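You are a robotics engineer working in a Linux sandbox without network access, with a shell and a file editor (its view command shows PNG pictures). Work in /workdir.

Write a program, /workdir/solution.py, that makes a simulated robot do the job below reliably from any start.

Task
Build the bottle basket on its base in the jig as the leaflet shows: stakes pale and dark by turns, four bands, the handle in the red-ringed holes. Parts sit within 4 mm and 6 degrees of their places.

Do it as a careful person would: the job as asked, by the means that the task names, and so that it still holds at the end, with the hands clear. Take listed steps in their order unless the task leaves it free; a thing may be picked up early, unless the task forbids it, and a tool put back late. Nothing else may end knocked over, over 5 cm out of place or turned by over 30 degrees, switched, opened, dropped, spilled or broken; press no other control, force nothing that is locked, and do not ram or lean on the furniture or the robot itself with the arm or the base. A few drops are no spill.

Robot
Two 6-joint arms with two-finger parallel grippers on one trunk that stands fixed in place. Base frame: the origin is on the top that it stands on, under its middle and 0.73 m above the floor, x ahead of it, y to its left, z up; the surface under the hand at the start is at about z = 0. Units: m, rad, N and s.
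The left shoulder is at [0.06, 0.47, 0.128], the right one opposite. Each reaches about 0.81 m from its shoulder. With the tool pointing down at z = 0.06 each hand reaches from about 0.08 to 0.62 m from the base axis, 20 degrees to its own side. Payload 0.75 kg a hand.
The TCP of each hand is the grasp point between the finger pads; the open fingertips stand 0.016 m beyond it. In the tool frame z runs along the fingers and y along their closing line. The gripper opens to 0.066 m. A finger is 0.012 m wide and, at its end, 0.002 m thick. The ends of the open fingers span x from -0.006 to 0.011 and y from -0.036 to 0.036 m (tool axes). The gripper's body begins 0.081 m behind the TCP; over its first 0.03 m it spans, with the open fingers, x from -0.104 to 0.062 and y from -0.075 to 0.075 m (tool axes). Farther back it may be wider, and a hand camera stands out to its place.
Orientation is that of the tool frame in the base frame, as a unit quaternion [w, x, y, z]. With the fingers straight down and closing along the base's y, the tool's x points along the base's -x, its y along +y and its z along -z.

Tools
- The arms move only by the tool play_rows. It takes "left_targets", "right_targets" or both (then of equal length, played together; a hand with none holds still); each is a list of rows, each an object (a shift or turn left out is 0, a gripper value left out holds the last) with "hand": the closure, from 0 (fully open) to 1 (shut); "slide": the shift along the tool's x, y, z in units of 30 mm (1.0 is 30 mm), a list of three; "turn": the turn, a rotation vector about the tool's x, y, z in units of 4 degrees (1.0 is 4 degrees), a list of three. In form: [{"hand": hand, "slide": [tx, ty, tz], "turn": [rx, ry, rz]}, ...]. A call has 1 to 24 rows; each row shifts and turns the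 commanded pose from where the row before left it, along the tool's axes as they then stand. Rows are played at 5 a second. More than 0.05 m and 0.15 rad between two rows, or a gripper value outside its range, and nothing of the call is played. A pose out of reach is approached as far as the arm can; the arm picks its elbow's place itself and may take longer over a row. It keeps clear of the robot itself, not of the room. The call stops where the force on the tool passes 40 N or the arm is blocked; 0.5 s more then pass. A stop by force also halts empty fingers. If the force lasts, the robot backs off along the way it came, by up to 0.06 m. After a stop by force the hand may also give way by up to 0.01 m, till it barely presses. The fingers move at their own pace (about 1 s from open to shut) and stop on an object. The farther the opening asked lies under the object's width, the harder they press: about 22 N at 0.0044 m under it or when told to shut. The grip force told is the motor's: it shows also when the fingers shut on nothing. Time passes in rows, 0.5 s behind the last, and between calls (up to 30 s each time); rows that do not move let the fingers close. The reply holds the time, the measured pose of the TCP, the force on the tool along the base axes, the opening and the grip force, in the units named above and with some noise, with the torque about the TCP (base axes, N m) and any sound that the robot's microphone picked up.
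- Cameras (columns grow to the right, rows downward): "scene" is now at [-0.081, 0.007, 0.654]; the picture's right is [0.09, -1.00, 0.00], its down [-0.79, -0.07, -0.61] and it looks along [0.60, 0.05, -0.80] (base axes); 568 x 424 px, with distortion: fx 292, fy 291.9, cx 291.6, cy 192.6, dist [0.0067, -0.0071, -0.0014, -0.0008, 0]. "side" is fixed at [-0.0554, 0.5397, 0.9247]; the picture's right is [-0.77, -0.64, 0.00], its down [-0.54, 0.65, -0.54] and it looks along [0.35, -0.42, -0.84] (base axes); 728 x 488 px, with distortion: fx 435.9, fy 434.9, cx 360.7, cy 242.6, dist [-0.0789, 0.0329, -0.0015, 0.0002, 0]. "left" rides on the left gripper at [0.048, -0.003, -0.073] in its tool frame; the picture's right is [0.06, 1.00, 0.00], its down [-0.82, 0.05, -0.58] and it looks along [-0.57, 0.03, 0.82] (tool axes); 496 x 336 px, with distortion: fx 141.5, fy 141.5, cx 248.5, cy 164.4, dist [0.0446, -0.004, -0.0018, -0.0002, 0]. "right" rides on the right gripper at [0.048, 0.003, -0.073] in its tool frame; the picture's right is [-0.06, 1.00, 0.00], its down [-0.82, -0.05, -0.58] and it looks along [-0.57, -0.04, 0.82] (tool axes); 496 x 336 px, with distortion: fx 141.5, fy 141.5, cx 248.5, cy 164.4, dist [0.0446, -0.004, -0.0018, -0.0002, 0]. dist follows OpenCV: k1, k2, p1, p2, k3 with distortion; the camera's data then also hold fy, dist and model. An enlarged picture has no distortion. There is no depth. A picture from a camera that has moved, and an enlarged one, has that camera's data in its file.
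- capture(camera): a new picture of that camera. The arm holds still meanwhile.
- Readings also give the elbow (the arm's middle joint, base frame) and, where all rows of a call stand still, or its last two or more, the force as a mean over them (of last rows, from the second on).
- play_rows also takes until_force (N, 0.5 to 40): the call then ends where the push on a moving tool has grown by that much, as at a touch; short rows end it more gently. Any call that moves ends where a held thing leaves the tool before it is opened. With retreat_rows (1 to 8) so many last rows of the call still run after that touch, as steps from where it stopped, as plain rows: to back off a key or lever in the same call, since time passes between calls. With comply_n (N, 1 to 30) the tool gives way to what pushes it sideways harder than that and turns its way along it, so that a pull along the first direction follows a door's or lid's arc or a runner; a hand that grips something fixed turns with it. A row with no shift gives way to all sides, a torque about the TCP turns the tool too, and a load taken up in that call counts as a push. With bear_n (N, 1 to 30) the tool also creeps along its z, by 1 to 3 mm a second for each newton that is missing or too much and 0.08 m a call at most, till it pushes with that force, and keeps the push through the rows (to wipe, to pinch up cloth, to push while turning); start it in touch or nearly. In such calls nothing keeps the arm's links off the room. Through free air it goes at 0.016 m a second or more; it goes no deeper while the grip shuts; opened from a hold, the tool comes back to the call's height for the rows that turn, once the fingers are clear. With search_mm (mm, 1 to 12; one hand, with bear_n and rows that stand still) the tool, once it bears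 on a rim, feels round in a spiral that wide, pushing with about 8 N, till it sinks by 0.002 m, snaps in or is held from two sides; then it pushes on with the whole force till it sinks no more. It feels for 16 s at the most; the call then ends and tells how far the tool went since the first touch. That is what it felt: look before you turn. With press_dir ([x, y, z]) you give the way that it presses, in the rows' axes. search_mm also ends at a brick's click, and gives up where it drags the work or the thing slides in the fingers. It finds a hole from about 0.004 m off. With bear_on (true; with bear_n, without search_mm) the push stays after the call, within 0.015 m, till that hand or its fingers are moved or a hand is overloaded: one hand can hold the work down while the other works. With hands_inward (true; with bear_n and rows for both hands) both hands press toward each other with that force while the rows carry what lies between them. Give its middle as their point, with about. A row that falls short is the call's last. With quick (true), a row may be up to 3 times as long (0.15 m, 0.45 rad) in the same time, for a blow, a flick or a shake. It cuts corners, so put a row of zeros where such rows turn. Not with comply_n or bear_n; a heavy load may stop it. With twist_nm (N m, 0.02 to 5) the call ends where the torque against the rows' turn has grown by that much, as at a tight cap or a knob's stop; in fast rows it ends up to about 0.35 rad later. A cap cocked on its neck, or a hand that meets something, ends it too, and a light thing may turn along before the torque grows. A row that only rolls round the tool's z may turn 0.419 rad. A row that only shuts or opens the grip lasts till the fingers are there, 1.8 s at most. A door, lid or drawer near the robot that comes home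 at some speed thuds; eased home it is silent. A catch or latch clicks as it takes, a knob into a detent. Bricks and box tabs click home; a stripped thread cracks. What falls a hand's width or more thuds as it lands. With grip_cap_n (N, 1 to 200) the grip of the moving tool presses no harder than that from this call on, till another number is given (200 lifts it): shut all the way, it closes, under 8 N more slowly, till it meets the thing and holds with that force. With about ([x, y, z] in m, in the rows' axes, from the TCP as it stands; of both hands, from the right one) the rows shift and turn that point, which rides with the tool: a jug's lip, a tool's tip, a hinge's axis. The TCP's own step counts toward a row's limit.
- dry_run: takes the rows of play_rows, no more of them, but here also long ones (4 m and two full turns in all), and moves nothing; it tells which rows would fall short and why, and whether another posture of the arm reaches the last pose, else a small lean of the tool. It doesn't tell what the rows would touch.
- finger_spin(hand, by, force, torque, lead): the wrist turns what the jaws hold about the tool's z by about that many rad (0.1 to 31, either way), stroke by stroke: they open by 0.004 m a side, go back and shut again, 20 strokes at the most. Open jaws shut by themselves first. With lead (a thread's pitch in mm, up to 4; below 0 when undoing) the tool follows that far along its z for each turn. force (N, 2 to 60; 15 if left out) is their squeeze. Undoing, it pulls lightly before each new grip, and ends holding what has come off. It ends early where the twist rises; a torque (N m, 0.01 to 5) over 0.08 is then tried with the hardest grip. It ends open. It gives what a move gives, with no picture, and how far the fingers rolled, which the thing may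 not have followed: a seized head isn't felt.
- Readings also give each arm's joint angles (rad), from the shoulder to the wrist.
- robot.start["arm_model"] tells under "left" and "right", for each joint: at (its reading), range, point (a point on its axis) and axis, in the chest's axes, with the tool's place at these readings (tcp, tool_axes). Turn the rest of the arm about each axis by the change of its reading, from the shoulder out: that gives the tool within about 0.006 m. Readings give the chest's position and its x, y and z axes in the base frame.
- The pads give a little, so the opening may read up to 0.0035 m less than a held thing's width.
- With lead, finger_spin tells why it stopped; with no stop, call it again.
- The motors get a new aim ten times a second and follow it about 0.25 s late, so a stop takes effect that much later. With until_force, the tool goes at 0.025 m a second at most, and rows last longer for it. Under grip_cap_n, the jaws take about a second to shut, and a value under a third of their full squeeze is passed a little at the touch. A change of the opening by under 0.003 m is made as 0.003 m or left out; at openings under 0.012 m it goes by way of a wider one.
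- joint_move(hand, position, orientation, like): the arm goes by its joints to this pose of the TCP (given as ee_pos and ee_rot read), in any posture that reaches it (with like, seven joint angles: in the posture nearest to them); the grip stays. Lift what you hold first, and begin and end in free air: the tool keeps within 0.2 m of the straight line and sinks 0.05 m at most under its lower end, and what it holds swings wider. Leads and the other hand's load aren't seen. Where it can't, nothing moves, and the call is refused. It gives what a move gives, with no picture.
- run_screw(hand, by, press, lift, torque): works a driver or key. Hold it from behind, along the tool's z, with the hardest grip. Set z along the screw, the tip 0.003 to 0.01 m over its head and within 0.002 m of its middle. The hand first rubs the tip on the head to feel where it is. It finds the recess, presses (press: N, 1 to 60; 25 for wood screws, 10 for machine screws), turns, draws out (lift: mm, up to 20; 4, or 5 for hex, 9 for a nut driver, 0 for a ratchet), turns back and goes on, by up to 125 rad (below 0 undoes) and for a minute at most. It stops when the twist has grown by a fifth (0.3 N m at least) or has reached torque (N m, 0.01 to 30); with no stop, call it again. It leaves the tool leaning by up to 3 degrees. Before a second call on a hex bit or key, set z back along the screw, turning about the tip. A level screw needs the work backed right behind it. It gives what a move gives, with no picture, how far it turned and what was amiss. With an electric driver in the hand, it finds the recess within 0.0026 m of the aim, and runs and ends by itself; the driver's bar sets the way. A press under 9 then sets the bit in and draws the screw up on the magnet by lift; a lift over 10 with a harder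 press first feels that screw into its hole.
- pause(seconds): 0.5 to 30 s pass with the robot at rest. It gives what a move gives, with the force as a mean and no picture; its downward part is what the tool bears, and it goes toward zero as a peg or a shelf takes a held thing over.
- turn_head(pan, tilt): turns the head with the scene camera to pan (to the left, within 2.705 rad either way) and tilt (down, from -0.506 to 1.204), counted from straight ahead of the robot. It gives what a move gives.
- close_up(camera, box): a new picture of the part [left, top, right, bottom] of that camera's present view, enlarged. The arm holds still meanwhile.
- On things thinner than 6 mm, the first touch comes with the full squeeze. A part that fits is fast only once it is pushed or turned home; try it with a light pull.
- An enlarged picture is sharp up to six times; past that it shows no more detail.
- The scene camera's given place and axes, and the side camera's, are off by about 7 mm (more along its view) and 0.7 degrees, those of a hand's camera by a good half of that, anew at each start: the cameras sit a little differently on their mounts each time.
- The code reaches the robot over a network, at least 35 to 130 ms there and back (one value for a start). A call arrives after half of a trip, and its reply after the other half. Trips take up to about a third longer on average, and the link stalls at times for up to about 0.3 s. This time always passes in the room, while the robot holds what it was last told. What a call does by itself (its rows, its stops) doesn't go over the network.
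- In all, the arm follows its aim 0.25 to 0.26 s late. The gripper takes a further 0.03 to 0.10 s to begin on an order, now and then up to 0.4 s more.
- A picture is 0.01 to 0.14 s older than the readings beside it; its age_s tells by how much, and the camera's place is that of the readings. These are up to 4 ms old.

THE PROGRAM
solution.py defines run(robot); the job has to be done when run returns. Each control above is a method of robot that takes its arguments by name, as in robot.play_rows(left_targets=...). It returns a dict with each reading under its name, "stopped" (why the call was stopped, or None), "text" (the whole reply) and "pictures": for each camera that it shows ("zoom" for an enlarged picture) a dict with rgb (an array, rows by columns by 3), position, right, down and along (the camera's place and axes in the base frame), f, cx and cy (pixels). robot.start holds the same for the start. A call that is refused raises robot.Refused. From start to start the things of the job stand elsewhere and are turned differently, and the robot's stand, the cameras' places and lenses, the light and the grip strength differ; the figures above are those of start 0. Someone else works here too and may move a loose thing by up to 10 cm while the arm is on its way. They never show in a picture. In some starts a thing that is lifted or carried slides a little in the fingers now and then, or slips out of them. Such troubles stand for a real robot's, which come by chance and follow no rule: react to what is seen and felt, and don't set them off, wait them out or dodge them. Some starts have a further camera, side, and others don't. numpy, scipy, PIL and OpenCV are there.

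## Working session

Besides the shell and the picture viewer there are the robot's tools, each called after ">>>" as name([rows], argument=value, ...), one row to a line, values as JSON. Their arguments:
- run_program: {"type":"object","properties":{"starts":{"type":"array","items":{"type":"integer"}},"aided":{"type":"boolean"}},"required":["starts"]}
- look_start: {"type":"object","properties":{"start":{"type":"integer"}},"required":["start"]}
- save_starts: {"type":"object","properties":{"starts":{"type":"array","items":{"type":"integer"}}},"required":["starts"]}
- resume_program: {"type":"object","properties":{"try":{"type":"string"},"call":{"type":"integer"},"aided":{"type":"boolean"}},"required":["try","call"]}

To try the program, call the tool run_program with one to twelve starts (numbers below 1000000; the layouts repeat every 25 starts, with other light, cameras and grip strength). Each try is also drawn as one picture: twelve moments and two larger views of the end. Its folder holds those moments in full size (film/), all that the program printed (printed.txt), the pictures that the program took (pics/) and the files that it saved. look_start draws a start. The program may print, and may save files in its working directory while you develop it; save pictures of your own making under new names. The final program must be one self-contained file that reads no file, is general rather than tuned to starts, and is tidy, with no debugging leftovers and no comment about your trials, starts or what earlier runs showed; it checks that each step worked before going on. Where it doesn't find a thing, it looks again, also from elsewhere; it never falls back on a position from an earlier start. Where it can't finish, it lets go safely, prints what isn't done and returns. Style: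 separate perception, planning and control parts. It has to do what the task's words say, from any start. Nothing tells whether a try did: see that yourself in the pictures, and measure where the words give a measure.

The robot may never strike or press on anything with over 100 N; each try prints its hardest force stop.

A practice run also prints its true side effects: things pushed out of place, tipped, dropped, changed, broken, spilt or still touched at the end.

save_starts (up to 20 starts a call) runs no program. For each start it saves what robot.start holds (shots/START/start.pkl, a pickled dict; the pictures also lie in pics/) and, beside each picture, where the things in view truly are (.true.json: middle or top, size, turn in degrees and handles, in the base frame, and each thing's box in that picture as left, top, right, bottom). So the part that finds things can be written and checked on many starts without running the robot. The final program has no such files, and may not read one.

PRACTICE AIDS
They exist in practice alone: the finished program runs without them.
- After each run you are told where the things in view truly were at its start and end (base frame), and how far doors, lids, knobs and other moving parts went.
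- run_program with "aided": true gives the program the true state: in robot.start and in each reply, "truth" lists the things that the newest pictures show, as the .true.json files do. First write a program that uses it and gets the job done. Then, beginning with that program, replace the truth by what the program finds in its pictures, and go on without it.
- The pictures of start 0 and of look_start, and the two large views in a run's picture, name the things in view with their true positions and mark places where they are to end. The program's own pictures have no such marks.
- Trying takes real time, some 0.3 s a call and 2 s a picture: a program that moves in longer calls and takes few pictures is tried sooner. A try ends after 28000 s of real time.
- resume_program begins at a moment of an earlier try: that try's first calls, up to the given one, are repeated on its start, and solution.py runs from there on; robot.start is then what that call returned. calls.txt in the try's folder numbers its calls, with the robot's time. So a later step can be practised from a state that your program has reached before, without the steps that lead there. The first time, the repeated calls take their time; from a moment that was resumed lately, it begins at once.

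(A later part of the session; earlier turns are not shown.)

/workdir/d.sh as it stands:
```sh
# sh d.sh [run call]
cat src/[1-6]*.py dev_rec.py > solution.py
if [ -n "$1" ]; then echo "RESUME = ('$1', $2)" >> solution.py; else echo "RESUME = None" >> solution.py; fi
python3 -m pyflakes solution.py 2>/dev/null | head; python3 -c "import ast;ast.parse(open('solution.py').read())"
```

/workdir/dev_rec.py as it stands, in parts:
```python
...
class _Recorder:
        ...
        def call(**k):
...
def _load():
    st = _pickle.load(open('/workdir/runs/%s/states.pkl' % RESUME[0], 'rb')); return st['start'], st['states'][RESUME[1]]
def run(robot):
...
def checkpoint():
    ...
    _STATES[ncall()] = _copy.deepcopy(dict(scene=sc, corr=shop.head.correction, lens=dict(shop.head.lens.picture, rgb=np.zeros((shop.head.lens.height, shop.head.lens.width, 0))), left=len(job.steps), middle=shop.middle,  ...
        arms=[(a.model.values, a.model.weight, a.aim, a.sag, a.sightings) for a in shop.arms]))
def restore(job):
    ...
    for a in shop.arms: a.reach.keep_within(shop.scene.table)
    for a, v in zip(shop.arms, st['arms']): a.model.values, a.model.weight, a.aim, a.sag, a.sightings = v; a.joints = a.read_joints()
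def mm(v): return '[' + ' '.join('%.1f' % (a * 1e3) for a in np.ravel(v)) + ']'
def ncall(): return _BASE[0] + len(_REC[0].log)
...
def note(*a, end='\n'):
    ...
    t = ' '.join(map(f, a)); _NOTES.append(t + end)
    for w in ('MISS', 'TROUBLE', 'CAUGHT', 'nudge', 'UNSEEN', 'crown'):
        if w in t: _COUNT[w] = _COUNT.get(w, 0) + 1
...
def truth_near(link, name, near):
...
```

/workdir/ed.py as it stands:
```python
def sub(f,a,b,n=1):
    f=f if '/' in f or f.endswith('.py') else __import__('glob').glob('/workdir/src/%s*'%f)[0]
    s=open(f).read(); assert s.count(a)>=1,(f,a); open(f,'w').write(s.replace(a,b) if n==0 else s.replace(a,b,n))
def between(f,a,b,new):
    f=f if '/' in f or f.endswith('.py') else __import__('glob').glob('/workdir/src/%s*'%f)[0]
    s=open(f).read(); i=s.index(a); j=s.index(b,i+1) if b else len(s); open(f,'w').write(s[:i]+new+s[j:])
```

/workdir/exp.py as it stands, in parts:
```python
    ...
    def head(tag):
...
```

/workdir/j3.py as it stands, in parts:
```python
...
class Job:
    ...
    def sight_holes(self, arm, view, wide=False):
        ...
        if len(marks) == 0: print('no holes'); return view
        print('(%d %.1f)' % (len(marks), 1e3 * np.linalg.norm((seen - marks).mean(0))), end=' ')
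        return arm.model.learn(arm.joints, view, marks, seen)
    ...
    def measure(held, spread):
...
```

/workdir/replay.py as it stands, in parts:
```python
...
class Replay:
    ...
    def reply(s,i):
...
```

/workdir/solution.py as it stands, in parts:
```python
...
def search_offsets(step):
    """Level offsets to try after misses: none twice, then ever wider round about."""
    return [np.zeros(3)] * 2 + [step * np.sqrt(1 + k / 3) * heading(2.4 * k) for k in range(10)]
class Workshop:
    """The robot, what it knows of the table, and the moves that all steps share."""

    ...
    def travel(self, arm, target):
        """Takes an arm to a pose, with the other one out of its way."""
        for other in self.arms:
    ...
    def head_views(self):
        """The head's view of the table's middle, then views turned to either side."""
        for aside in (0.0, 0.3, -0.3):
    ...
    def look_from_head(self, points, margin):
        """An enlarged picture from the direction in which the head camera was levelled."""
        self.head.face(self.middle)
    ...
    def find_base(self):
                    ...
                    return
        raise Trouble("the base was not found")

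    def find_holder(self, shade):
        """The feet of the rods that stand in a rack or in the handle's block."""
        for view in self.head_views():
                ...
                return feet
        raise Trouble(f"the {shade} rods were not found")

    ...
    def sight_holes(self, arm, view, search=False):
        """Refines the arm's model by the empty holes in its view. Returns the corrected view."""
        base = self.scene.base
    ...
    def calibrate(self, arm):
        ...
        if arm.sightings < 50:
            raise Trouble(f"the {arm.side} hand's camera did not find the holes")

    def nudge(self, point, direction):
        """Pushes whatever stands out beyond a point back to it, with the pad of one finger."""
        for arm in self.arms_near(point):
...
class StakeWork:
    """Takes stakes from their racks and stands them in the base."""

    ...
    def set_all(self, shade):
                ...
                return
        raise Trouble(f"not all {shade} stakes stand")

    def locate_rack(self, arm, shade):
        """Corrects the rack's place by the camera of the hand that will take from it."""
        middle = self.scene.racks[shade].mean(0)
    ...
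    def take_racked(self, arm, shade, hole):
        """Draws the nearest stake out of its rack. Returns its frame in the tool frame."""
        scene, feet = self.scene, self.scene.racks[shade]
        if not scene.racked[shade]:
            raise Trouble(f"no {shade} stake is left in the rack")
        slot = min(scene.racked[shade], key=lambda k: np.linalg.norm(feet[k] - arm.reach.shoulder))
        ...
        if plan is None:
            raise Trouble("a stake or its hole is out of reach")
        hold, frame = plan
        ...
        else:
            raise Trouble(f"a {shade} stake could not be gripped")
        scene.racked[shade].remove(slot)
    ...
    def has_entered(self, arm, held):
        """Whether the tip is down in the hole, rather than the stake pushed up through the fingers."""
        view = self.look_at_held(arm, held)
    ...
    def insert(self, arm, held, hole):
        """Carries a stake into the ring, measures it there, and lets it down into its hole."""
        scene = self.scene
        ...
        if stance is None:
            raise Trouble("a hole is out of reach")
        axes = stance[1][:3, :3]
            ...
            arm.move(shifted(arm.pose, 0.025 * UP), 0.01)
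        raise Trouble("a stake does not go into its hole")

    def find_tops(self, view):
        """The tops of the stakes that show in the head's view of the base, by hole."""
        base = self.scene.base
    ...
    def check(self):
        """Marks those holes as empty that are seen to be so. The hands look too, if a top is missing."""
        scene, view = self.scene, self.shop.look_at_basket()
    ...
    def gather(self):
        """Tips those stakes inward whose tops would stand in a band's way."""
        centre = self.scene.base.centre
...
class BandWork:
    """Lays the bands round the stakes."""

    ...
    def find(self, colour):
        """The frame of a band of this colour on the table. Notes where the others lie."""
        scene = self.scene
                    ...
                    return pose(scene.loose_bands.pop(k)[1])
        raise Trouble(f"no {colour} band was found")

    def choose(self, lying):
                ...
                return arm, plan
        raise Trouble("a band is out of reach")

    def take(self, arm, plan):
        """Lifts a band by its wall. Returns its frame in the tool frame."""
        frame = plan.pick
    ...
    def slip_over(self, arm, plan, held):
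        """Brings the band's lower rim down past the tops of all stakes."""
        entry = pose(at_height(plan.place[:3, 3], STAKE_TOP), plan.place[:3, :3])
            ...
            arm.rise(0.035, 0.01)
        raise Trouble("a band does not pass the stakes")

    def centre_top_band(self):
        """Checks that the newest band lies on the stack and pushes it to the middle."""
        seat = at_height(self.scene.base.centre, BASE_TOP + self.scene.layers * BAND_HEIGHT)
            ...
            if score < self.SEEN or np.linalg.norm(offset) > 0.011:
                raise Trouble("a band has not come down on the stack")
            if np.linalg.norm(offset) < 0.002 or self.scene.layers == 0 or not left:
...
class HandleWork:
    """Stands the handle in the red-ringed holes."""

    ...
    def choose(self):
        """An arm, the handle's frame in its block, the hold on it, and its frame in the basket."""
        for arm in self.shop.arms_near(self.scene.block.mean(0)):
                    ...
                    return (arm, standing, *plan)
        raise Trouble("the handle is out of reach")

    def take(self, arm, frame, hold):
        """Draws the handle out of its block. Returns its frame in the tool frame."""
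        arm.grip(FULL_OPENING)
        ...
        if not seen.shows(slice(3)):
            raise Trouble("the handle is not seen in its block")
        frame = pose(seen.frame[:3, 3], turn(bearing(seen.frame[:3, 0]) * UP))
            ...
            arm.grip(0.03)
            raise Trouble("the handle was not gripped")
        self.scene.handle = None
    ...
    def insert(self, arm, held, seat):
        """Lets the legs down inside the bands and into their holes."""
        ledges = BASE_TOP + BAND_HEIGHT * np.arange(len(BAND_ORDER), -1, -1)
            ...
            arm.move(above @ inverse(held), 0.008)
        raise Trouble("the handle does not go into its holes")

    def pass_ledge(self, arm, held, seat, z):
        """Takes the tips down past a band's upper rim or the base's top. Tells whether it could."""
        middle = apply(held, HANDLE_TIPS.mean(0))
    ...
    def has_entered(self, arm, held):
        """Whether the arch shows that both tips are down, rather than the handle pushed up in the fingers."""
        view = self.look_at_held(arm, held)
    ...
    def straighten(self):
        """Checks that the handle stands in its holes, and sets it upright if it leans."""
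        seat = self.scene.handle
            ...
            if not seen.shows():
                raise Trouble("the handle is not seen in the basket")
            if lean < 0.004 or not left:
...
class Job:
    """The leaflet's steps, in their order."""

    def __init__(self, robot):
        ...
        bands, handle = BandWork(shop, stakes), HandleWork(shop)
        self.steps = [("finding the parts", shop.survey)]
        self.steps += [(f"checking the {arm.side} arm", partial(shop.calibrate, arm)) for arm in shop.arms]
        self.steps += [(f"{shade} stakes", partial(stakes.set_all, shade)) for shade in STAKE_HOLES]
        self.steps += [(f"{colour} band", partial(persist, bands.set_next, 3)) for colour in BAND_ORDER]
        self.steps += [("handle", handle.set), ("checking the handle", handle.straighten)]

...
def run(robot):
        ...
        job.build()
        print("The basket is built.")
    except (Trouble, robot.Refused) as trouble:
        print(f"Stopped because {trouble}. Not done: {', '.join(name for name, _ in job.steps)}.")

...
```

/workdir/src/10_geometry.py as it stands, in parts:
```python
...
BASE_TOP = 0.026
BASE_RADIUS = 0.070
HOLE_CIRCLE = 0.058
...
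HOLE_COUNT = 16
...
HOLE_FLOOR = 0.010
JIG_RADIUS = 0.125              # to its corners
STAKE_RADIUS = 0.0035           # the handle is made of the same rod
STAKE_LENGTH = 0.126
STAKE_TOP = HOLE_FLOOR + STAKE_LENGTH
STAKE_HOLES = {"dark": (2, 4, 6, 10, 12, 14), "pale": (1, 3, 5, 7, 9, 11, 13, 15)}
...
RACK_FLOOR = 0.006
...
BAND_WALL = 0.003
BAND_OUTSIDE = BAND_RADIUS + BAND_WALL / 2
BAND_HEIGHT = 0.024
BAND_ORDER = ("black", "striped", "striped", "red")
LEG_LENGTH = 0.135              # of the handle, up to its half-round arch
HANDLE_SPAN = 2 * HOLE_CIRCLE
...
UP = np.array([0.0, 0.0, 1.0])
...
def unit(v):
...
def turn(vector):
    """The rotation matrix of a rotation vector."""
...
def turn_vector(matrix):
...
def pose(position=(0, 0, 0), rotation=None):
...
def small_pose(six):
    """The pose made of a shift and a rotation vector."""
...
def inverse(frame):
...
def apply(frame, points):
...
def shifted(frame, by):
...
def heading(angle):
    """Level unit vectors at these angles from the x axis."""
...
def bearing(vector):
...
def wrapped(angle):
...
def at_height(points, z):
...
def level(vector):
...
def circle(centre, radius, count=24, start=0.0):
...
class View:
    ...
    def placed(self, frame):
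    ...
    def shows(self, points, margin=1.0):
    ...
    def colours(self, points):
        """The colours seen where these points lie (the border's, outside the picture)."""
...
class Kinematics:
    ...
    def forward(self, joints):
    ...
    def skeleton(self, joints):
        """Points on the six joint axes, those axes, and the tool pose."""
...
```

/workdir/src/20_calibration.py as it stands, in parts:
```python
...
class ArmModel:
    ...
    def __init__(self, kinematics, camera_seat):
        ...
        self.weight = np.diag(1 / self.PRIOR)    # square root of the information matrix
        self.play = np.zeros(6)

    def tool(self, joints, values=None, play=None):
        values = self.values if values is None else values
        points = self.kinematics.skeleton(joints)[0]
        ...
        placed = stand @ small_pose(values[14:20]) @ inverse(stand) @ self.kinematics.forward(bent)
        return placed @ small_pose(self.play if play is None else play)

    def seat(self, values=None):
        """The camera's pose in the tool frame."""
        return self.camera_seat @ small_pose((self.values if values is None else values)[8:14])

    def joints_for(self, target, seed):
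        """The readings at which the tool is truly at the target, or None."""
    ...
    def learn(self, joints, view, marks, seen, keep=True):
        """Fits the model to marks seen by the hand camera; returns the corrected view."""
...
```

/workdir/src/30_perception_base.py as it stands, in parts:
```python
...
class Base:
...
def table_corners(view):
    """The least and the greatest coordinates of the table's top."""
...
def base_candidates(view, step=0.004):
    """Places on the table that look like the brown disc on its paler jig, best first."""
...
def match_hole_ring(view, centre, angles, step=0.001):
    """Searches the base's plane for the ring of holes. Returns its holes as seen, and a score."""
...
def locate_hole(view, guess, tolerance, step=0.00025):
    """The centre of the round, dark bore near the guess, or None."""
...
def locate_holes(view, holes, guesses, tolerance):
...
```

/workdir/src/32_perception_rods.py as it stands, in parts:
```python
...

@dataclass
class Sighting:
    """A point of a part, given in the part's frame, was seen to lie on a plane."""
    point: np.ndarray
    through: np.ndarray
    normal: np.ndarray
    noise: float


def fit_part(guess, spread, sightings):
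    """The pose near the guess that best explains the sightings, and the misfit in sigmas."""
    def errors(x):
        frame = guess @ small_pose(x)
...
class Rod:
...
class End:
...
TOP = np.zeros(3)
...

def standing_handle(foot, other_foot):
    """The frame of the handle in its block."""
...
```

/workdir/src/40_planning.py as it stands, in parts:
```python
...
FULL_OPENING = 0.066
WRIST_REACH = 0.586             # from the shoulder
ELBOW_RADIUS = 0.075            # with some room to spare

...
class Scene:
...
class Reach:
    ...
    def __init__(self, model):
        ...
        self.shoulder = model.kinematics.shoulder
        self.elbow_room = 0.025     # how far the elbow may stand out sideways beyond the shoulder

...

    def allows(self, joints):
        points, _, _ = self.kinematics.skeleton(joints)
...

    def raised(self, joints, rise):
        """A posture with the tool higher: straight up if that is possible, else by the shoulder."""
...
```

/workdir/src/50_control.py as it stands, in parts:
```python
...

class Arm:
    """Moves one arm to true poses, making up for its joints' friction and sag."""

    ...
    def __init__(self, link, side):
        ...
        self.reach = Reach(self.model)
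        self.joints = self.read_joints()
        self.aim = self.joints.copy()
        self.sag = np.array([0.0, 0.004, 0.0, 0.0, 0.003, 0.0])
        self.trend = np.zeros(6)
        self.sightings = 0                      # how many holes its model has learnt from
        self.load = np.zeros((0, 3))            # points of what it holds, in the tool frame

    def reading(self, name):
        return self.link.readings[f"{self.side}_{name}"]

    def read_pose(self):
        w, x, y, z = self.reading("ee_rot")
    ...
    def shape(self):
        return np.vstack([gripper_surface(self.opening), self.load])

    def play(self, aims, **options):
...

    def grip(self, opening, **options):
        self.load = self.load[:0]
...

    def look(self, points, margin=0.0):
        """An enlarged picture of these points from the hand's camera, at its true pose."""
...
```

```bash
cd /workdir && python3 - <<'E'
import sys; sys.path.insert(0,'/workdir')
from ed import *
# calibration: middle of the fingers' gap
sub('20','''        self.play = np.zeros(6)

    def tool''','''        self.play = np.zeros(6)
        self.middle = np.zeros(3)                # of the fingers' gap, which a pinched stake shows

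    def tool''')
sub('20','return placed @ small_pose(self.play if play is None else play)','return placed @ small_pose(self.play if play is None else play) @ pose(self.middle)')
sub('20','return self.camera_seat @ small_pose(','return pose(-self.middle) @ self.camera_seat @ small_pose(')
# planning: margins
between('40','    def allows(self, joints):','    def raised(','''    def allows(self, joints, spare=False):
        """Whether a posture may be used. One that is only planned so far must have room to spare."""
        points, _, _ = self.kinematics.skeleton(joints)
        low, high = self.kinematics.limits.T
        elbow, wrist = (points[[2, 4], 1] - self.shoulder[1]) * np.sign(self.shoulder[1])
        angles = np.r_[joints - low, high - joints, joints[4] - 0.15, 1.6 - abs(joints[3])]
        lengths = (max(self.elbow_room, wrist) - elbow, WRIST_REACH - np.linalg.norm(points[4] - self.shoulder))
        return bool(angles.min() > (0.1 if spare else 0.02) and min(lengths) > (0.012 if spare else 0.0))

    def posture(self, target, spare=False):
        """The joint angles, with the elbow up and the wrist bent down, for a tool pose, or None."""
        wrist = apply(target, (0, 0, -0.2))
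        if np.linalg.norm(wrist - self.shoulder) > WRIST_REACH + 0.01:
            return None
        seed = np.array([0.0, 0.1, 1.4, 0.0, 1.2, 0.0])
        tool = self.kinematics.forward(seed)
        seed[0] = wrapped(self.facing(wrist) - self.facing(tool[:3, 3])) * self.kinematics.axes[0, 2]
        tool = self.kinematics.forward(seed)
        across = tool[:3, :3].T @ target[:3, 1]
        seed[5] = np.arctan2(-across[0], across[1])
        joints = self.model.joints_for(target, seed)
        return joints if joints is not None and self.allows(joints, spare) else None

    def reaches(self, target, lifts=(0.0,)):
        return all(self.posture(shifted(target, lift * UP), spare=True) is not None for lift in lifts)

''')
sub('40','WRIST_REACH = 0.586 ','WRIST_REACH = 0.598 ')
sub('40','ELBOW_RADIUS = 0.075            # with some room to spare','ELBOW_RADIUS = 0.063')
sub('40','self.elbow_room = 0.025 ','self.elbow_room = 0.035 ')
# control: load
sub('50','''class Arm:
''','''@dataclass
class Load:
    """A part in the fingers."""
    name: str
    outline: np.ndarray         # points of it, in its own frame
    width: float                # where it is pinched
    origin: np.ndarray          # its frame where it was taken
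    held: np.ndarray = None     # its frame in the tool frame


class Arm:
''')
sub('50','''        self.load = np.zeros((0, 3))            # points of what it holds, in the tool frame
''','''        self.load = None
''')
sub('50','''        return np.vstack([gripper_surface(self.opening), self.load])
''','''        """Points of the gripper and its load, in the tool frame."""
        hand = gripper_surface(self.opening)
        return hand if self.load is None else np.vstack([hand, apply(self.load.held, self.load.outline)])

    @property
    def carried(self):
        """The frame of its load."""
        return self.pose @ self.load.held

    def placing(self, frame):
        """The tool pose that has the load at this frame."""
        return frame @ inverse(self.load.held)
''')
sub('50','''            self.joints = self.read_joints()
            if reply["stopped"]:
                self.aim = self.joints.copy()
                return reply["stopped"]
            if "out of reach" in reply["text"]:
                self.aim_here()
                return "out of reach"
        self.aim = np.array(aims[-1])
        return None
''','''            self.joints = self.read_joints()
            stopped = reply["stopped"] or ("out of reach" if "out of reach" in reply["text"] else None)
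            if stopped:
                note("STOPPED", ncall(), reply["text"][:400])  # dev
                self.aim_here()
                break
        else:
            self.aim = np.array(aims[-1])
        self.check_load()
        return stopped
''')
between('50','    def grip(self','    def look(self','''    def grip(self, opening):
        self.load = None
        rows = [{"hand": float(np.clip(1 - opening / FULL_OPENING, 0, 1))}]
        self.link.call("play_rows", **{f"{self.side}_targets": rows})
        self.joints = self.read_joints()

    def holds(self, width):
        """Whether the shut fingers stand as they do on a thing this thick. Their pads give a little."""
        return max(width - 0.0028, 0.0007) < self.opening < width + 0.0025

    def pinch(self, load, hold):
        """Comes down on a part and grips it. If it is not felt, opens and goes up again."""
        tool, opening = load.origin @ hold, self.opening
        self.line_up(tool, TOP, 0.028, 0.0012)
        self.lower(TOP, tool[2, 3], step=0.007)
        self.grip(0.0)
        note("op", self.opening * 1e3, end=" ")  # dev
        if not self.holds(load.width):
            self.grip(opening)
            self.rise(0.036)
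            return False
        self.load, load.held = load, inverse(self.pose) @ load.origin
        load.held[1, 3] -= apply(load.held, hold[:3, 3])[1]         # the fingers centre it
        return True

    def check_load(self):
        if self.load is not None and not self.holds(self.load.width):
            name, self.load = self.load.name, None
            raise Trouble(f"the {name} has slipped from the fingers")

''')
sub('dev_rec.py',"a.sag, a.sightings)","a.sag, a.sightings, a.model.middle)")
sub('dev_rec.py',"a.sag, a.sightings = v;","a.sag, a.sightings, a.model.middle = (*v, np.zeros(3))[:6];")
sub('dev_rec.py',"'crown')","'crown', 'STOPPED', 'AGAIN')")
E
cat > src/60_job.py <<'E'


# ======================================================================================
# The job
# ======================================================================================

def search_offsets(step):
    """Level offsets to try after misses: none twice, then ever wider round about."""
    return [np.zeros(3)] * 2 + [step * np.sqrt(1 + k / 3) * heading(2.4 * k) for k in range(10)]


class Workshop:
    """The robot, what it knows of the table, and the moves that all steps share."""

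    def __init__(self, robot):
        self.link = Link(robot)
        self.arms = [Arm(self.link, side) for side in ("left", "right")]
        self.head = Head(self.link)
        self.scene = Scene([arm.reach.shoulder for arm in self.arms])
        self.middle = np.array([0.35, 0.04, 0.04])      # where the head looks to see the work

    def arms_near(self, point):
        return sorted(self.arms, key=lambda arm: np.linalg.norm(arm.reach.shoulder - point))

    def travel(self, arm, target):
        """Takes an arm to a pose, with the other one out of its way."""
        for other in self.arms:
            if other is not arm:
                self.park(other)
        arm.travel(target, self.scene.pillars())

    def lift_clear(self, arm):
        lowest = apply(arm.pose, arm.shape)[:, 2].min()
        if lowest < STAKE_TOP + 0.01:
            arm.rise(STAKE_TOP + 0.02 - lowest)

    def park(self, arm):
        target = parking_pose(arm.reach)
        if np.linalg.norm(arm.pose[:3, 3] - target[:3, 3]) > 0.05:
            self.lift_clear(arm)
            arm.travel(target, self.scene.pillars())

    def clear_view(self):
        for arm in self.arms:
            self.park(arm)

    def put_back(self, arm):
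        """Returns what a hand holds to where it was taken."""
        self.lift_clear(arm)
        tool = arm.placing(arm.load.origin)
        self.travel(arm, shifted(tool, 0.04 * UP))
        arm.line_up(tool, TOP, 0.034, 0.001)
        arm.lower(TOP, tool[2, 3] + 0.002, firm_until=tool[2, 3] + 0.02)
        arm.grip(0.02)

    def free_hands(self):
        for arm in self.arms:
            if arm.load is not None:
                self.put_back(arm)
        self.clear_view()

    def persist(self, tries, step, *arguments):
        """Runs a step, and after a trouble frees the hands and runs it again, so many times at most."""
        for left in reversed(range(tries)):
            try:
                self.free_hands() if left < tries - 1 else None
                return step(*arguments)
            except Trouble as trouble:
                note("TROUBLE", ncall(), trouble)  # dev
                if not left:
                    raise trouble

    def measure_load(self, arm, measure, spots, points):
        """Measures the load at one tool pose after another, till two results agree at its points.

        What was known before counts as a first result.
        """
        results = [arm.load.held]
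        for spot in spots:
            arm.move(spot)
            seen = measure(arm)
            if seen is not None:
                held = inverse(arm.pose) @ seen
                if any(np.abs(apply(held, points) - apply(old, points)).max() < 0.0016 for old in results):
                    arm.load.held = held
                    return
                results.append(held)
            note("AGAIN", end=" ")  # dev
        raise Trouble(f"the {arm.load.name} is not seen clearly in the fingers")

    def head_views(self):
        """The head's view of the table's middle, then views turned to either side."""
        for aside in (0.0, 0.3, -0.3):
            self.head.face(self.middle + (-0.2 * abs(aside), aside, 0))
            yield self.head.survey()

    def look_from_head(self, points, margin):
        """An enlarged picture from the direction in which the head camera was levelled."""
        self.head.face(self.middle)
        return self.head.look(points, margin)

    def look_at_basket(self):
        self.clear_view()
        outline = self.scene.base.outline
        return self.look_from_head(np.vstack([outline, at_height(outline, STAKE_TOP)]), 0.012)

    def find_base(self):
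        for view in self.head_views():
            for guess in base_candidates(view):
                found = find_base(self.head.look(Base(guess, 0.0).outline), guess)
                if found:
                    self.scene.base, placed = found
                    self.head.correction = inverse(placed.given) @ placed.frame
                    self.middle = self.head.target
                    return
        raise Trouble("the base was not found")

    def find_holder(self, shade):
        """The feet of the rods that stand in a rack or in the handle's block."""
        for view in self.head_views():
            feet, _ = find_uprights(view, shade, self.scene.base.centre, 0.42, 0.003)
            near = self.head.look(np.vstack([circle(feet.mean(0) + z * UP, 0.08) for z in (0, 0.15)]))
            feet, score = find_uprights(near, shade, feet.mean(0), 0.03, 0.001)
            note(shade, mm(feet.mean(0) - self.scene.base.centre), score)  # dev
            if score > 0.5:
                return feet
        raise Trouble(f"the {shade} rods were not found")

    def survey(self):
        scene = self.scene
        self.clear_view()
        self.find_base()
        scene.table = table_corners(self.head.survey())
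        for arm in self.arms:
            arm.reach.keep_within(scene.table)
        note(scene.base, scene.table)  # dev
        for shade in STAKE_HOLES:
            scene.racks[shade] = self.find_holder(shade)
            scene.racked[shade] = set(range(len(scene.racks[shade])))
        scene.block = self.find_holder("handle")
        scene.handle = standing_handle(*scene.block)

    def sight_holes(self, arm, view, search=False):
        """Refines the arm's model by the empty holes in its view. Returns the corrected view."""
        base = self.scene.base
        if search:
            ring, _ = match_hole_ring(view, base.centre, base.angle + np.radians(np.arange(-10, 11, 2.5)))
            marks, seen = locate_holes(view, base.holes, ring, 0.005)
            if len(marks) >= 6:
                view = arm.model.learn(arm.joints, view, marks, seen, keep=False)
        empty = base.holes[[k for k in range(HOLE_COUNT) if k not in self.scene.stakes]]
        marks, seen = locate_holes(view, empty, empty, 0.004)
        if len(marks) == 0:
            return view
        note("(%d %.1f)" % (len(marks), 1e3 * np.linalg.norm((seen - marks).mean(0))), end=" ")  # dev
        arm.sightings += len(marks)
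        return arm.model.learn(arm.joints, view, marks, seen)

    def calibrate(self, arm):
        base = self.scene.base
        basket = pillar(base.centre, BASE_RADIUS, STAKE_TOP)
        for view in SURVEY_VIEWS:
            target = viewing_pose(arm.reach, base.centre, view, [basket, *self.scene.pillars()])
            if target is not None:
                self.travel(arm, target)
                self.sight_holes(arm, arm.look(base.outline), search=arm.sightings < 36)
        note("\n", arm.side, mm(arm.model.values))  # dev
        if arm.sightings < 50:
            raise Trouble(f"the {arm.side} hand's camera did not find the holes")

    def nudge(self, point, direction):
        """Pushes whatever stands out beyond a point back to it, with the pad of one finger."""
        for arm in self.arms_near(point):
            tool = plan_nudge(arm.reach, point, direction, self.scene.stake_pillars())
            if tool is None:
                continue
            lift = STAKE_TOP + 0.025 - point[2]
            arm.grip(FULL_OPENING)
            self.travel(arm, shifted(tool, lift * UP))
            arm.line_up(shifted(tool, (lift - 0.012) * UP), TOP, 0.012, 0.002)
            arm.move(tool, 0.008)
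            pad = apply(arm.pose, (0, 0, FINGER_END - 0.003))
            note("nudge", arm.side, mm(pad - point - 0.021 * direction), end=" ")  # dev
            arm.grip(2 * (pad - point) @ direction)
            arm.grip(FULL_OPENING)
            arm.rise(lift, 0.012)
            return
        note("NONUDGE", end=" ")  # dev


class StakeWork:
    """Takes stakes from their racks and stands them in the base."""

    OUTLINE = shaft(0.0, STAKE_LENGTH)[::3]

    def __init__(self, shop):
        self.shop, self.scene = shop, shop.scene

    def set_all(self, shade):
        arm = self.shop.arms_near(self.scene.racks[shade].mean(0))[0]
        holes = self.scene.base.holes
        order = sorted(STAKE_HOLES[shade], key=lambda k: -np.linalg.norm(holes[k] - arm.reach.shoulder))
        self.locate_rack(arm, shade)
        for _ in range(3):
            for index in order:
                if index not in self.scene.stakes:
                    self.shop.persist(3, self.set_one, arm, shade, index)
                    checkpoint()  # dev
            self.check()
            if self.scene.stakes >= set(order):
                return
        raise Trouble(f"not all {shade} stakes stand")

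    def locate_rack(self, arm, shade):
        """Corrects the rack's place by the camera of the hand that will take from it."""
        middle = self.scene.racks[shade].mean(0)
        for swivel in (0, 25, -25):
            target = viewing_pose(arm.reach, at_height(middle, 0.07), (swivel, 35, 2, 0.0, 0.25),
                                  self.scene.pillars())
            if target is None:
                continue
            self.shop.travel(arm, target)
            view = arm.look(np.vstack([circle(middle + z * UP, 0.075) for z in (0.02, 0.14)]))
            feet, score = match_uprights(view, shade, self.scene.racks[shade], 0.012, 0.001,
                                         np.radians(np.arange(-6, 7, 2)))
            note("rack", shade, mm(feet.mean(0) - middle), score)  # dev
            if score > 0.5:
                self.scene.racks[shade] = feet
                return

    def set_one(self, arm, shade, index):
        note("\n%d" % ncall(), shade, index, end=" ")  # dev
        hole = self.scene.base.holes[index]
        self.take_racked(arm, shade, hole)
        self.insert(arm, hole)
        self.scene.stakes.add(index)

    def take_racked(self, arm, shade, hole):
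        """Draws the nearest stake out of its rack."""
        scene, feet = self.scene, self.scene.racks[shade]
        if not scene.racked[shade]:
            raise Trouble(f"no {shade} stake is left in the rack")
        slot = min(scene.racked[shade], key=lambda k: np.linalg.norm(feet[k] - arm.reach.shoulder))
        top = at_height(feet[slot], RACK_FLOOR + STAKE_LENGTH)
        others = [p for p in scene.pillars() if p != pillar(top, STAKE_RADIUS, top[2])]
        plan = plan_stake(arm.reach, top, hole, others)
        if plan is None:
            raise Trouble("a stake or its hole is out of reach")
        hold, frame = plan
        arm.grip(0.020)
        for aside in (0.0, 0.012, -0.012):
            self.shop.travel(arm, shifted(frame @ hold, 0.036 * UP + aside * frame[:3, 1]))
            seen = self.measure_racked(arm, frame)
            load = Load(f"{shade} stake", self.OUTLINE, 2 * STAKE_RADIUS, pose(seen.frame[:3, 3], frame[:3, :3]))
            if seen.shows() and arm.pinch(load, hold):
                break
        else:
            raise Trouble(f"a {shade} stake could not be gripped")
        scene.racked[shade].remove(slot)
        arm.move(shifted(arm.pose, 0.03 * UP), 0.008)
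        arm.move(carrying_pose(arm.reach, frame, load.held, STAKE_TOP + 0.014))

    def measure_racked(self, arm, frame):
        view = arm.look(apply(frame, [(0, 0.015, 0.02), (0, -0.015, 0.02), (0, 0, -0.09)]))
        features = [Rod(shaft(0.006, 0.08), (0.006, 0.005)), End(TOP, UP, (0.006, 0.001))]
        seen = measure_part(frame, (0.004, 0.004, 0.001, 0.015, 0.015, 0.001), [(view, features, 1)])
        note("racked", mm((inverse(frame) @ seen.frame)[:3, 3]), seen.scores, seen.misfit, end=" ")  # dev
        return seen

    def look_at_held(self, arm):
        return arm.look(apply(arm.carried, [(0, 0, 0.012), (-0.025, 0, -0.14), (0.02, 0, -0.126)]))

    def measure_held(self, arm):
        """The held stake's frame, as the hand's camera shows it over the base, or None."""
        view = self.shop.sight_holes(arm, self.look_at_held(arm))
        features = [End(TOP, UP, (0.008, 0.002)), Rod(shaft(0.07, 0.11), (0.004, 0.006)),
                    End(TIP, -UP, (0.016, 0.0006))]
        seen = measure_part(arm.carried, (0.002, 0.001, 0.004, 0.02, 0.05, 0.001), [(view, features, 1)])
        note("held", mm(apply(inverse(arm.carried) @ seen.frame, [TOP, TIP]) - [TOP, TIP]), seen.scores, seen.misfit, end=" ")  # dev
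        return seen.frame if seen.shows() else None

    def has_entered(self, arm):
        """Whether the tip is down in the hole, rather than the stake pushed up through the fingers."""
        seen = measure_part(arm.carried, (1e-4, 1e-4, 0.01, 1e-4, 1e-4, 1e-4),
                            [(self.look_at_held(arm), [End(TOP, UP, (0.009, 0.001))], 1)])
        note("slid", mm((inverse(arm.carried) @ seen.frame)[2, 3]), seen.scores, end=" ")  # dev
        return max(apply(frame, TIP)[2] for frame in (seen.frame, arm.carried)) < BASE_TOP - 0.005

    def insert(self, arm, hole):
        """Carries a stake into the ring, measures it there, and lets it down into its hole."""
        scene, load = self.scene, arm.load
        stance = stake_stance(arm.reach, at_height(hole, STAKE_TOP + 0.005), inverse(load.held), 0.014,
                              scene.pillars(), 0.025, False)
        if stance is None:
            raise Trouble("a hole is out of reach")
        axes = stance[1][:3, :3]
        middle = pose(scene.base.centre, axes)
        self.shop.travel(arm, carrying_pose(arm.reach, middle, load.held, STAKE_TOP + 0.019))
        for offset in search_offsets(0.0009):
            spots = (carrying_pose(arm.reach, middle, load.held, z) for z in (0.05, 0.075, 0.045, 0.062, 0.055))
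            self.shop.measure_load(arm, self.measure_held, spots, TOP)
            arm.recentre(-0.010 * UP)
            tip = apply(load.held, TIP)
            target = arm.placing(pose(at_height(hole + offset @ axes.T, BASE_TOP) - TIP, axes))
            arm.move(shifted(target, 0.018 * UP))
            note("lu", ncall(), end=" ")  # dev
            arm.line_up(target, tip, 0.007, 0.0008)
            note(ncall(), end=" ")  # dev
            arm.lower(tip, BASE_TOP - 0.009, firm_until=BASE_TOP - 0.003)
            note(ncall(), mm(apply(arm.pose, tip) - hole), end=" ")  # dev
            if self.has_entered(arm):
                arm.grip(0.014)
                arm.move(shifted(arm.pose, 0.03 * UP), 0.01)
                return
            note("MISS\n    ", end="")  # dev
            arm.move(shifted(arm.pose, 0.025 * UP), 0.01)
        raise Trouble("a stake does not go into its hole")

    def find_tops(self, view):
        """The tops of the stakes that show in the head's view of the base, by hole."""
        base = self.scene.base
        wood = np.median(view.colours(circle(base.centre + (0.015, 0, 0), 0.02)[None])[0], axis=0)
        tops = {}
        for shade, indices in STAKE_HOLES.items():
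            for index in self.scene.stakes.intersection(indices):
                top, score = find_stake_top(view, base.holes[index], shade, wood)
                if score > CLEAR:
                    tops[index] = top
                else:  # dev
                    note("UNSEEN", index, score)  # dev
        note("\ntops", *["%d%s" % (k, mm((t - base.holes[k])[:2])) for k, t in tops.items() if np.linalg.norm((t - base.holes[k])[:2]) > 0.002])  # dev
        return tops

    def check(self):
        """Marks those holes as empty that are seen to be so. The hands look too, if a top is missing."""
        scene, view = self.scene, self.shop.look_at_basket()

        def empty(view, indices):
            return {k for k in indices if locate_hole(view, scene.base.holes[k], 0.003) is not None}

        scene.stakes -= empty(view, scene.stakes)
        doubtful = scene.stakes - set(self.find_tops(view))
        for arm, wanted in itertools.product(self.shop.arms, SURVEY_VIEWS[1:3]):
            target = viewing_pose(arm.reach, scene.base.centre, wanted, scene.pillars())
            if doubtful & scene.stakes and target is not None:
                self.shop.travel(arm, target)
                scene.stakes -= empty(arm.look(scene.base.outline), doubtful)

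    def gather(self):
        """Tips those stakes inward whose tops would stand in a band's way."""
        centre = self.scene.base.centre
        for _ in range(3):
            outward = [level(top - centre) for top in self.find_tops(self.shop.look_at_basket()).values()]
            outward = [unit(v) for v in outward if np.linalg.norm(v) > HOLE_CIRCLE + 0.0018]
            if not outward:
                return
            for direction in outward:
                point = centre + (HOLE_CIRCLE + STAKE_RADIUS - 0.0015) * direction
                self.shop.nudge(at_height(point, STAKE_TOP - 0.012), -direction)


class BandWork:
    """Lays the bands round the stakes."""

    OUTLINE = np.vstack([band_wall(24, 0.0), band_wall(24, BAND_HEIGHT)])
    SEEN = 0.4                  # the least score of a band that is believed

    def __init__(self, shop, stakes):
        self.shop, self.scene, self.stakes = shop, shop.scene, stakes

    def set_next(self):
        colour = BAND_ORDER[self.scene.layers]
        note("\n%d" % ncall(), colour, end=" ")  # dev
        self.stakes.gather()
        arm, plan = self.choose(self.find(colour))
        self.take(arm, plan, colour)
        self.slip_over(arm, plan)
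        arm.move(arm.placing(plan.place), 0.006)
        note("let go", mm(arm.carried[:3, 3] - self.scene.base.centre), end=" ")  # dev
        arm.grip(0.009)
        arm.rise(STAKE_TOP + 0.01 - plan.place[2, 3], 0.012)
        self.centre_top_band()
        self.scene.layers += 1

    def find(self, colour):
        """The frame of a band of this colour on the table. Notes where the others lie."""
        scene = self.scene
        self.shop.clear_view()
        for view in self.shop.head_views():
            scene.loose_bands = []
            for middle, score in band_candidates(view, scene.base.centre - (0.1, 0, 0)):
                if score < 0.6 or np.linalg.norm(middle - scene.base.centre) < JIG_RADIUS:
                    continue
                near = self.shop.head.look(circle(middle, 0.095))
                frame, score = fit_band([near], pose(middle), TOP, (0.004, 0.004, 0.0005, 0.003, 0.003, 0.001))
                if score > self.SEEN:
                    scene.loose_bands.append((band_colour(near, frame), level(frame[:3, 3])))
            note([(c, mm(m[:2])) for c, m in scene.loose_bands], end=" ")  # dev
            for k in np.argsort([middle[1] for _, middle in scene.loose_bands]):
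                if scene.loose_bands[k][0] == colour:
                    return pose(scene.loose_bands.pop(k)[1])
        raise Trouble(f"no {colour} band was found")

    def choose(self, lying):
        for arm in self.shop.arms_near(lying[:3, 3]):
            plan = plan_band(arm.reach, self.scene, lying)
            if plan is not None:
                return arm, plan
        raise Trouble("a band is out of reach")

    def take(self, arm, plan, colour):
        """Lifts a band by its wall."""
        frame = plan.pick
        self.shop.travel(arm, shifted(frame @ plan.hold, 0.09 * UP))
        arm.grip(0.03)
        view = arm.look(apply(frame, circle(TOP, 0.09)))
        seen, score = fit_band([view], frame, TOP, (0.008, 0.008, 0.002, 0.01, 0.01, 0.001),
                               apply(arm.pose, arm.shape))
        note(arm.side, "lying", mm(seen[:3, 3] - frame[:3, 3]), score, end=" ")  # dev
        if score < self.SEEN:
            raise Trouble(f"the {colour} band is no longer where it lay")
        frame = shifted(frame, level(seen[:3, 3] - frame[:3, 3]))
        if not arm.pinch(Load(f"{colour} band", self.OUTLINE, BAND_WALL, frame), plan.hold):
            raise Trouble(f"the {colour} band was not gripped")
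        arm.rise(0.03, 0.01)
        arm.rise(STAKE_TOP - 0.005, 0.03)
        self.shop.measure_load(arm, partial(self.measure_held, plan), self.spots(arm.pose), self.OUTLINE)

    @staticmethod
    def spots(tool):
        return [shifted(tool, by) for by in ((0, 0, 0), (0, 0, 0.012), (0.01, 0, 0.004), (0, 0.01, 0.008))]

    def measure_held(self, plan, arm):
        """The held band's frame, as the hand's camera shows it, or None."""
        view = arm.look(apply(arm.carried, circle(BAND_HEIGHT / 2 * UP, 0.085)))
        seen, score = fit_band([view], arm.carried, plan.pinch, (0.002, 0.001, 0.002, 0.05, 0.04, 0.06),
                               apply(arm.pose, gripper_surface(BAND_WALL)))
        note("held", mm(seen[:3, 3] - arm.carried[:3, 3]), np.degrees(turn_vector(inverse(arm.carried) @ seen)), score, end=" ")  # dev
        return seen if score > self.SEEN else None

    def slip_over(self, arm, plan):
        """Brings the band's lower rim down past the tops of all stakes."""
        entry = pose(at_height(plan.place[:3, 3], STAKE_TOP), plan.place[:3, :3])
        self.shop.travel(arm, arm.placing(shifted(entry, 0.028 * UP)))
        offset = np.zeros(3)
        for _ in range(5):
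            self.shop.measure_load(arm, partial(self.measure_held, plan), self.spots(arm.pose), self.OUTLINE)
            middle = arm.load.held[:3, 3]
            arm.line_up(arm.placing(shifted(entry, offset)), middle, 0.010, 0.0008)
            arm.lower(middle, STAKE_TOP - 0.014, step=0.003)
            seen = self.measure_held(plan, arm)
            seen = arm.carried if seen is None else seen
            if apply(seen, band_wall(24, 0.0))[:, 2].max() < STAKE_TOP - 0.005:
                return
            note("CAUGHT\n    ", end="")  # dev
            offset = 0.5 * offset - 0.002 * unit(level(seen[:3, 2] - arm.carried[:3, 2]) + 1e-9)
            arm.load.held = inverse(arm.pose) @ seen
            arm.rise(0.04, 0.01)
        raise Trouble("a band does not pass the stakes")

    def centre_top_band(self):
        """Checks that the newest band lies on the stack and pushes it to the middle."""
        seat = at_height(self.scene.base.centre, BASE_TOP + self.scene.layers * BAND_HEIGHT)
        for left in reversed(range(4)):
            seen, score = fit_band([self.shop.look_at_basket()], pose(seat), TOP,
                                   (0.004, 0.004, 0.0003, 0.003, 0.003, 0.001))
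            offset = level(seen[:3, 3] - seat)
            note("\n    seated", mm(offset), score, truth_near(self.shop.link, "band", seat), end=" ")  # dev
            if score < self.SEEN or np.linalg.norm(offset) > 0.011:
                raise Trouble("a band has not come down on the stack")
            if np.linalg.norm(offset) < 0.002 or self.scene.layers == 0 or not left:
                return
            self.shop.nudge(seat + BAND_OUTSIDE * unit(offset) + (BAND_HEIGHT - 0.005) * UP, -unit(offset))


class HandleWork:
    """Stands the handle in the red-ringed holes."""

    OUTLINE = np.vstack([shaft(0, LEG_LENGTH)[::3], shaft(0, LEG_LENGTH, HANDLE_SPAN)[::3], arch(0, 180, 15)])
    FAR_ARCH = [Rod(arch(110, 175), (0.008, 0.008)), Rod(arch(60, 110), (0.005, 0.005))]

    def __init__(self, shop):
        self.shop, self.scene = shop, shop.scene

    def set(self):
        note("\n%d" % ncall(), "handle", end=" ")  # dev
        arm, standing, hold, seat = self.choose()
        self.take(arm, standing, hold)
        self.insert(arm, seat)
        arm.grip(0.02)
        arm.move(arm.pose @ pose((0, 0, -0.045)), 0.01)
        self.scene.handle = seat

    def choose(self):
        """An arm, the handle's frame in its block, the hold on it, and its frame in the basket."""
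        for arm in self.shop.arms_near(self.scene.block.mean(0)):
            near, far = sorted(self.scene.block, key=lambda foot: np.linalg.norm(foot - arm.reach.shoulder))
            for standing in (standing_handle(near, far), standing_handle(far, near)):
                plan = plan_handle(arm.reach, self.scene, standing)
                if plan is not None:
                    return (arm, standing, *plan)
        raise Trouble("the handle is out of reach")

    def take(self, arm, frame, hold):
        """Draws the handle out of its block."""
        arm.grip(FULL_OPENING)
        self.shop.travel(arm, shifted(frame @ hold @ pose((0, 0, -0.07)), 0.03 * UP))
        view = arm.look(apply(frame, 1.15 * self.OUTLINE))
        features = [Rod(shaft(0, 0.09), (0.015, 0.015)), Rod(shaft(0, 0.09, HANDLE_SPAN), (0.012, 0.012)),
                    Rod(arch(10, 70), (0.008, 0.008)), Rod(arch(70, 130), (0.005, 0.005))]
        seen = measure_part(frame, (0.008, 0.008, 0.001, 0.02, 0.005, 0.06), [(view, features, 1)])
        note("standing", mm(seen.frame[:3, 3] - frame[:3, 3]), seen.scores, seen.misfit, end=" ")  # dev
        if not seen.shows(slice(3)):
            raise Trouble("the handle is not seen in its block")
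        frame = pose(seen.frame[:3, 3], turn(bearing(seen.frame[:3, 0]) * UP))
        arm.grip(0.03)
        if not arm.pinch(Load("handle", self.OUTLINE, 2 * STAKE_RADIUS, frame), hold):
            raise Trouble("the handle was not gripped")
        self.scene.handle = None
        arm.rise(0.04, 0.008)
        arm.rise(0.1)
        self.measure_at(arm, arm.carried)

    def measure_at(self, arm, frame):
        spots = [arm.placing(shifted(frame, by * UP)) for by in (0, 0.012, 0.004, 0.016, 0.008)]
        self.shop.measure_load(arm, self.measure_held, spots, HANDLE_TIPS)

    def look_at_held(self, arm):
        return self.shop.look_from_head(apply(arm.carried, self.OUTLINE), 0.02)

    def measure_held(self, arm):
        """The held handle's frame, as the head's and the hand's camera show it, or None."""
        far = self.look_at_held(arm)
        near = arm.look(apply(arm.carried, [(-0.02, 0, 0), (0.136, 0, -0.06), *(1.1 * HANDLE_TIPS)]))
        by_head = [*self.FAR_ARCH, Rod(shaft(0, 0.1, HANDLE_SPAN), (0.004, 0.005))]
        by_hand = [Rod(shaft(0.022, 0.123), (0.003, 0.005)), Rod(shaft(0.08, 0.123, HANDLE_SPAN), (0.005, 0.005)),
                   *[End(tip, -UP, (0.005, 0.0006)) for tip in HANDLE_TIPS]]
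        seen = measure_part(arm.carried, (0.0015, 0.0015, 0.002, 0.03, 0.04, 0.03),
                            [(far, by_head, 5), (near, by_hand, 1)])
        note("held", mm(apply(inverse(arm.carried) @ seen.frame, [TOP, *HANDLE_TIPS]) - [TOP, *HANDLE_TIPS]), seen.scores, seen.misfit, end=" ")  # dev
        return seen.frame if seen.shows([0, 3, 4, 6]) else None

    def insert(self, arm, seat):
        """Lets the legs down inside the bands and into their holes."""
        ledges = BASE_TOP + BAND_HEIGHT * np.arange(len(BAND_ORDER), -1, -1)
        above = shifted(seat, (STAKE_LENGTH + 0.012) * UP)
        self.shop.travel(arm, arm.placing(above))
        for offset in search_offsets(0.001)[1:]:
            self.measure_at(arm, above)
            if all(self.pass_ledge(arm, shifted(seat, offset), z) for z in ledges) and self.has_entered(arm):
                arm.line_up(arm.placing(shifted(seat, 0.001 * UP)), arm.load.held[:3, 3], 0.003, 0.0008)
                return
            note("MISS\n    ", end="")  # dev
            arm.move(arm.placing(above), 0.008)
        raise Trouble("the handle does not go into its holes")

    def pass_ledge(self, arm, seat, z):
        """Takes the tips down past a band's upper rim or the base's top. Tells whether it could."""
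        middle = apply(arm.load.held, HANDLE_TIPS.mean(0))
        for _ in range(3):
            arm.line_up(arm.placing(shifted(seat, (z - HOLE_FLOOR) * UP)), middle, 0.007, 0.0008)
            reached = arm.lower(middle, z - 0.009, firm_until=z - 0.003)
            note("\n    ledge", ncall(), mm(apply(arm.carried, HANDLE_TIPS) - self.scene.base.centre), end=" ")  # dev
            if reached < z - 0.005:
                return True
        return False

    def has_entered(self, arm):
        """Whether the arch shows that both tips are down, rather than the handle pushed up in the fingers."""
        seen = measure_part(arm.carried, (0.001, 0.001, 0.004, 0.003, 0.04, 0.003),
                            [(self.look_at_held(arm), self.FAR_ARCH, 5)])
        note("entered", mm(apply(seen.frame, HANDLE_TIPS) - self.scene.base.centre), seen.scores, end=" ")  # dev
        return seen.shows() and apply(seen.frame, HANDLE_TIPS)[:, 2].max() < BASE_TOP - 0.003

    def straighten(self):
        """Checks that the handle stands in its holes, and sets it upright if it leans."""
        seat = self.scene.handle
        features = [Rod(arch(65, 115), (0.012, 0.012)), Rod(arch(15, 65), (0.005, 0.003)),
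                    Rod(arch(115, 165), (0.003, 0.005))]
        for _ in range(12):
            self.shop.clear_view()
            view = self.shop.look_from_head(apply(seat, self.OUTLINE), 0.025)
            seen = measure_part(seat, (0.001, 0.008, 0.001, 0.05, 0.003, 0.003), [(view, features, 3)])
            note("\ncheck", mm(apply(inverse(seat) @ seen.frame, [TOP, CROWN]) - [TOP, CROWN]), seen.scores, seen.misfit)  # dev
            if not seen.shows():
                raise Trouble("the handle is not seen in the basket")
            if np.linalg.norm(apply(seen.frame, CROWN) - apply(seat, CROWN)) < 0.0045:
                return
            self.centre_crown(seat)
        raise Trouble("the handle keeps leaning")

    def centre_crown(self, seat):
        """Closes the fingers loosely on either side of the handle's top."""
        for arm in self.shop.arms_near(apply(seat, CROWN)):
            tool = plan_crown_hold(arm.reach, seat)
            if tool is not None:
                note("crown", arm.side)  # dev
                arm.grip(0.045)
                self.shop.travel(arm, shifted(tool, 0.04 * UP))
                arm.line_up(tool, TOP, 0.025, 0.0006)
                arm.lower(TOP, tool[2, 3])
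                arm.grip(0.0095)
                self.shop.link.call("pause", seconds=1.5)
                arm.grip(0.03)
                arm.rise(0.04)
                return


class Job:
    """The leaflet's steps, in their order."""

    def __init__(self, robot):
        self.shop = shop = Workshop(robot)
        stakes = StakeWork(shop)
        bands, handle = BandWork(shop, stakes), HandleWork(shop)
        self.steps = [("finding the parts", shop.survey)]
        self.steps += [(f"checking the {arm.side} arm", partial(shop.calibrate, arm)) for arm in shop.arms]
        self.steps += [(f"{shade} stakes", partial(stakes.set_all, shade)) for shade in STAKE_HOLES]
        self.steps += [(f"{colour} band", partial(shop.persist, 3, bands.set_next)) for colour in BAND_ORDER]
        self.steps += [("handle", handle.set), ("checking the handle", handle.straighten)]

    def build(self):
        while self.steps:
            self.steps[0][1]()
            self.steps.pop(0)
            checkpoint()  # dev


def run(robot):
    job = Job(robot)
    restore(job)  # dev
    try:
        job.build()
        print("The basket is built.")
    except (Trouble, robot.Refused) as trouble:
        print(f"Stopped because {trouble}. Not done: {', '.join(name for name, _ in job.steps)}.")
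E
python3 - <<'E'
import sys; sys.path.insert(0,'/workdir')
from ed import *
sub('50','''    def check_load(self):''','''    def recentre(self, pinched):
        """Learns where the middle of the fingers' gap is from this point of the measured load."""
        aside = 0.5 * apply(self.load.held, pinched) * (0, 1, 0)
        self.model.middle += aside
        self.load.held = pose(-aside) @ self.load.held

    def check_load(self):''')
E
sh d.sh
```

```text
(no output)
```

```bash
cd /workdir && python3 - <<'E'
import sys; sys.path.insert(0,'/workdir')
from ed import *
between('50','''            stopped = reply["stopped"] or (''','''    def aim_here''','''            if reply["stopped"]:
                note("STOPPED", ncall(), reply["stopped"])  # dev
                self.aim = self.joints.copy()
                self.check_load()
                return reply["stopped"]
            if "out of reach" in reply["text"]:
                self.aim_here()
                return "out of reach"
        self.aim = np.array(aims[-1])
        self.check_load()
        return None

''')
E
sh d.sh
```

```text
(no output)
```

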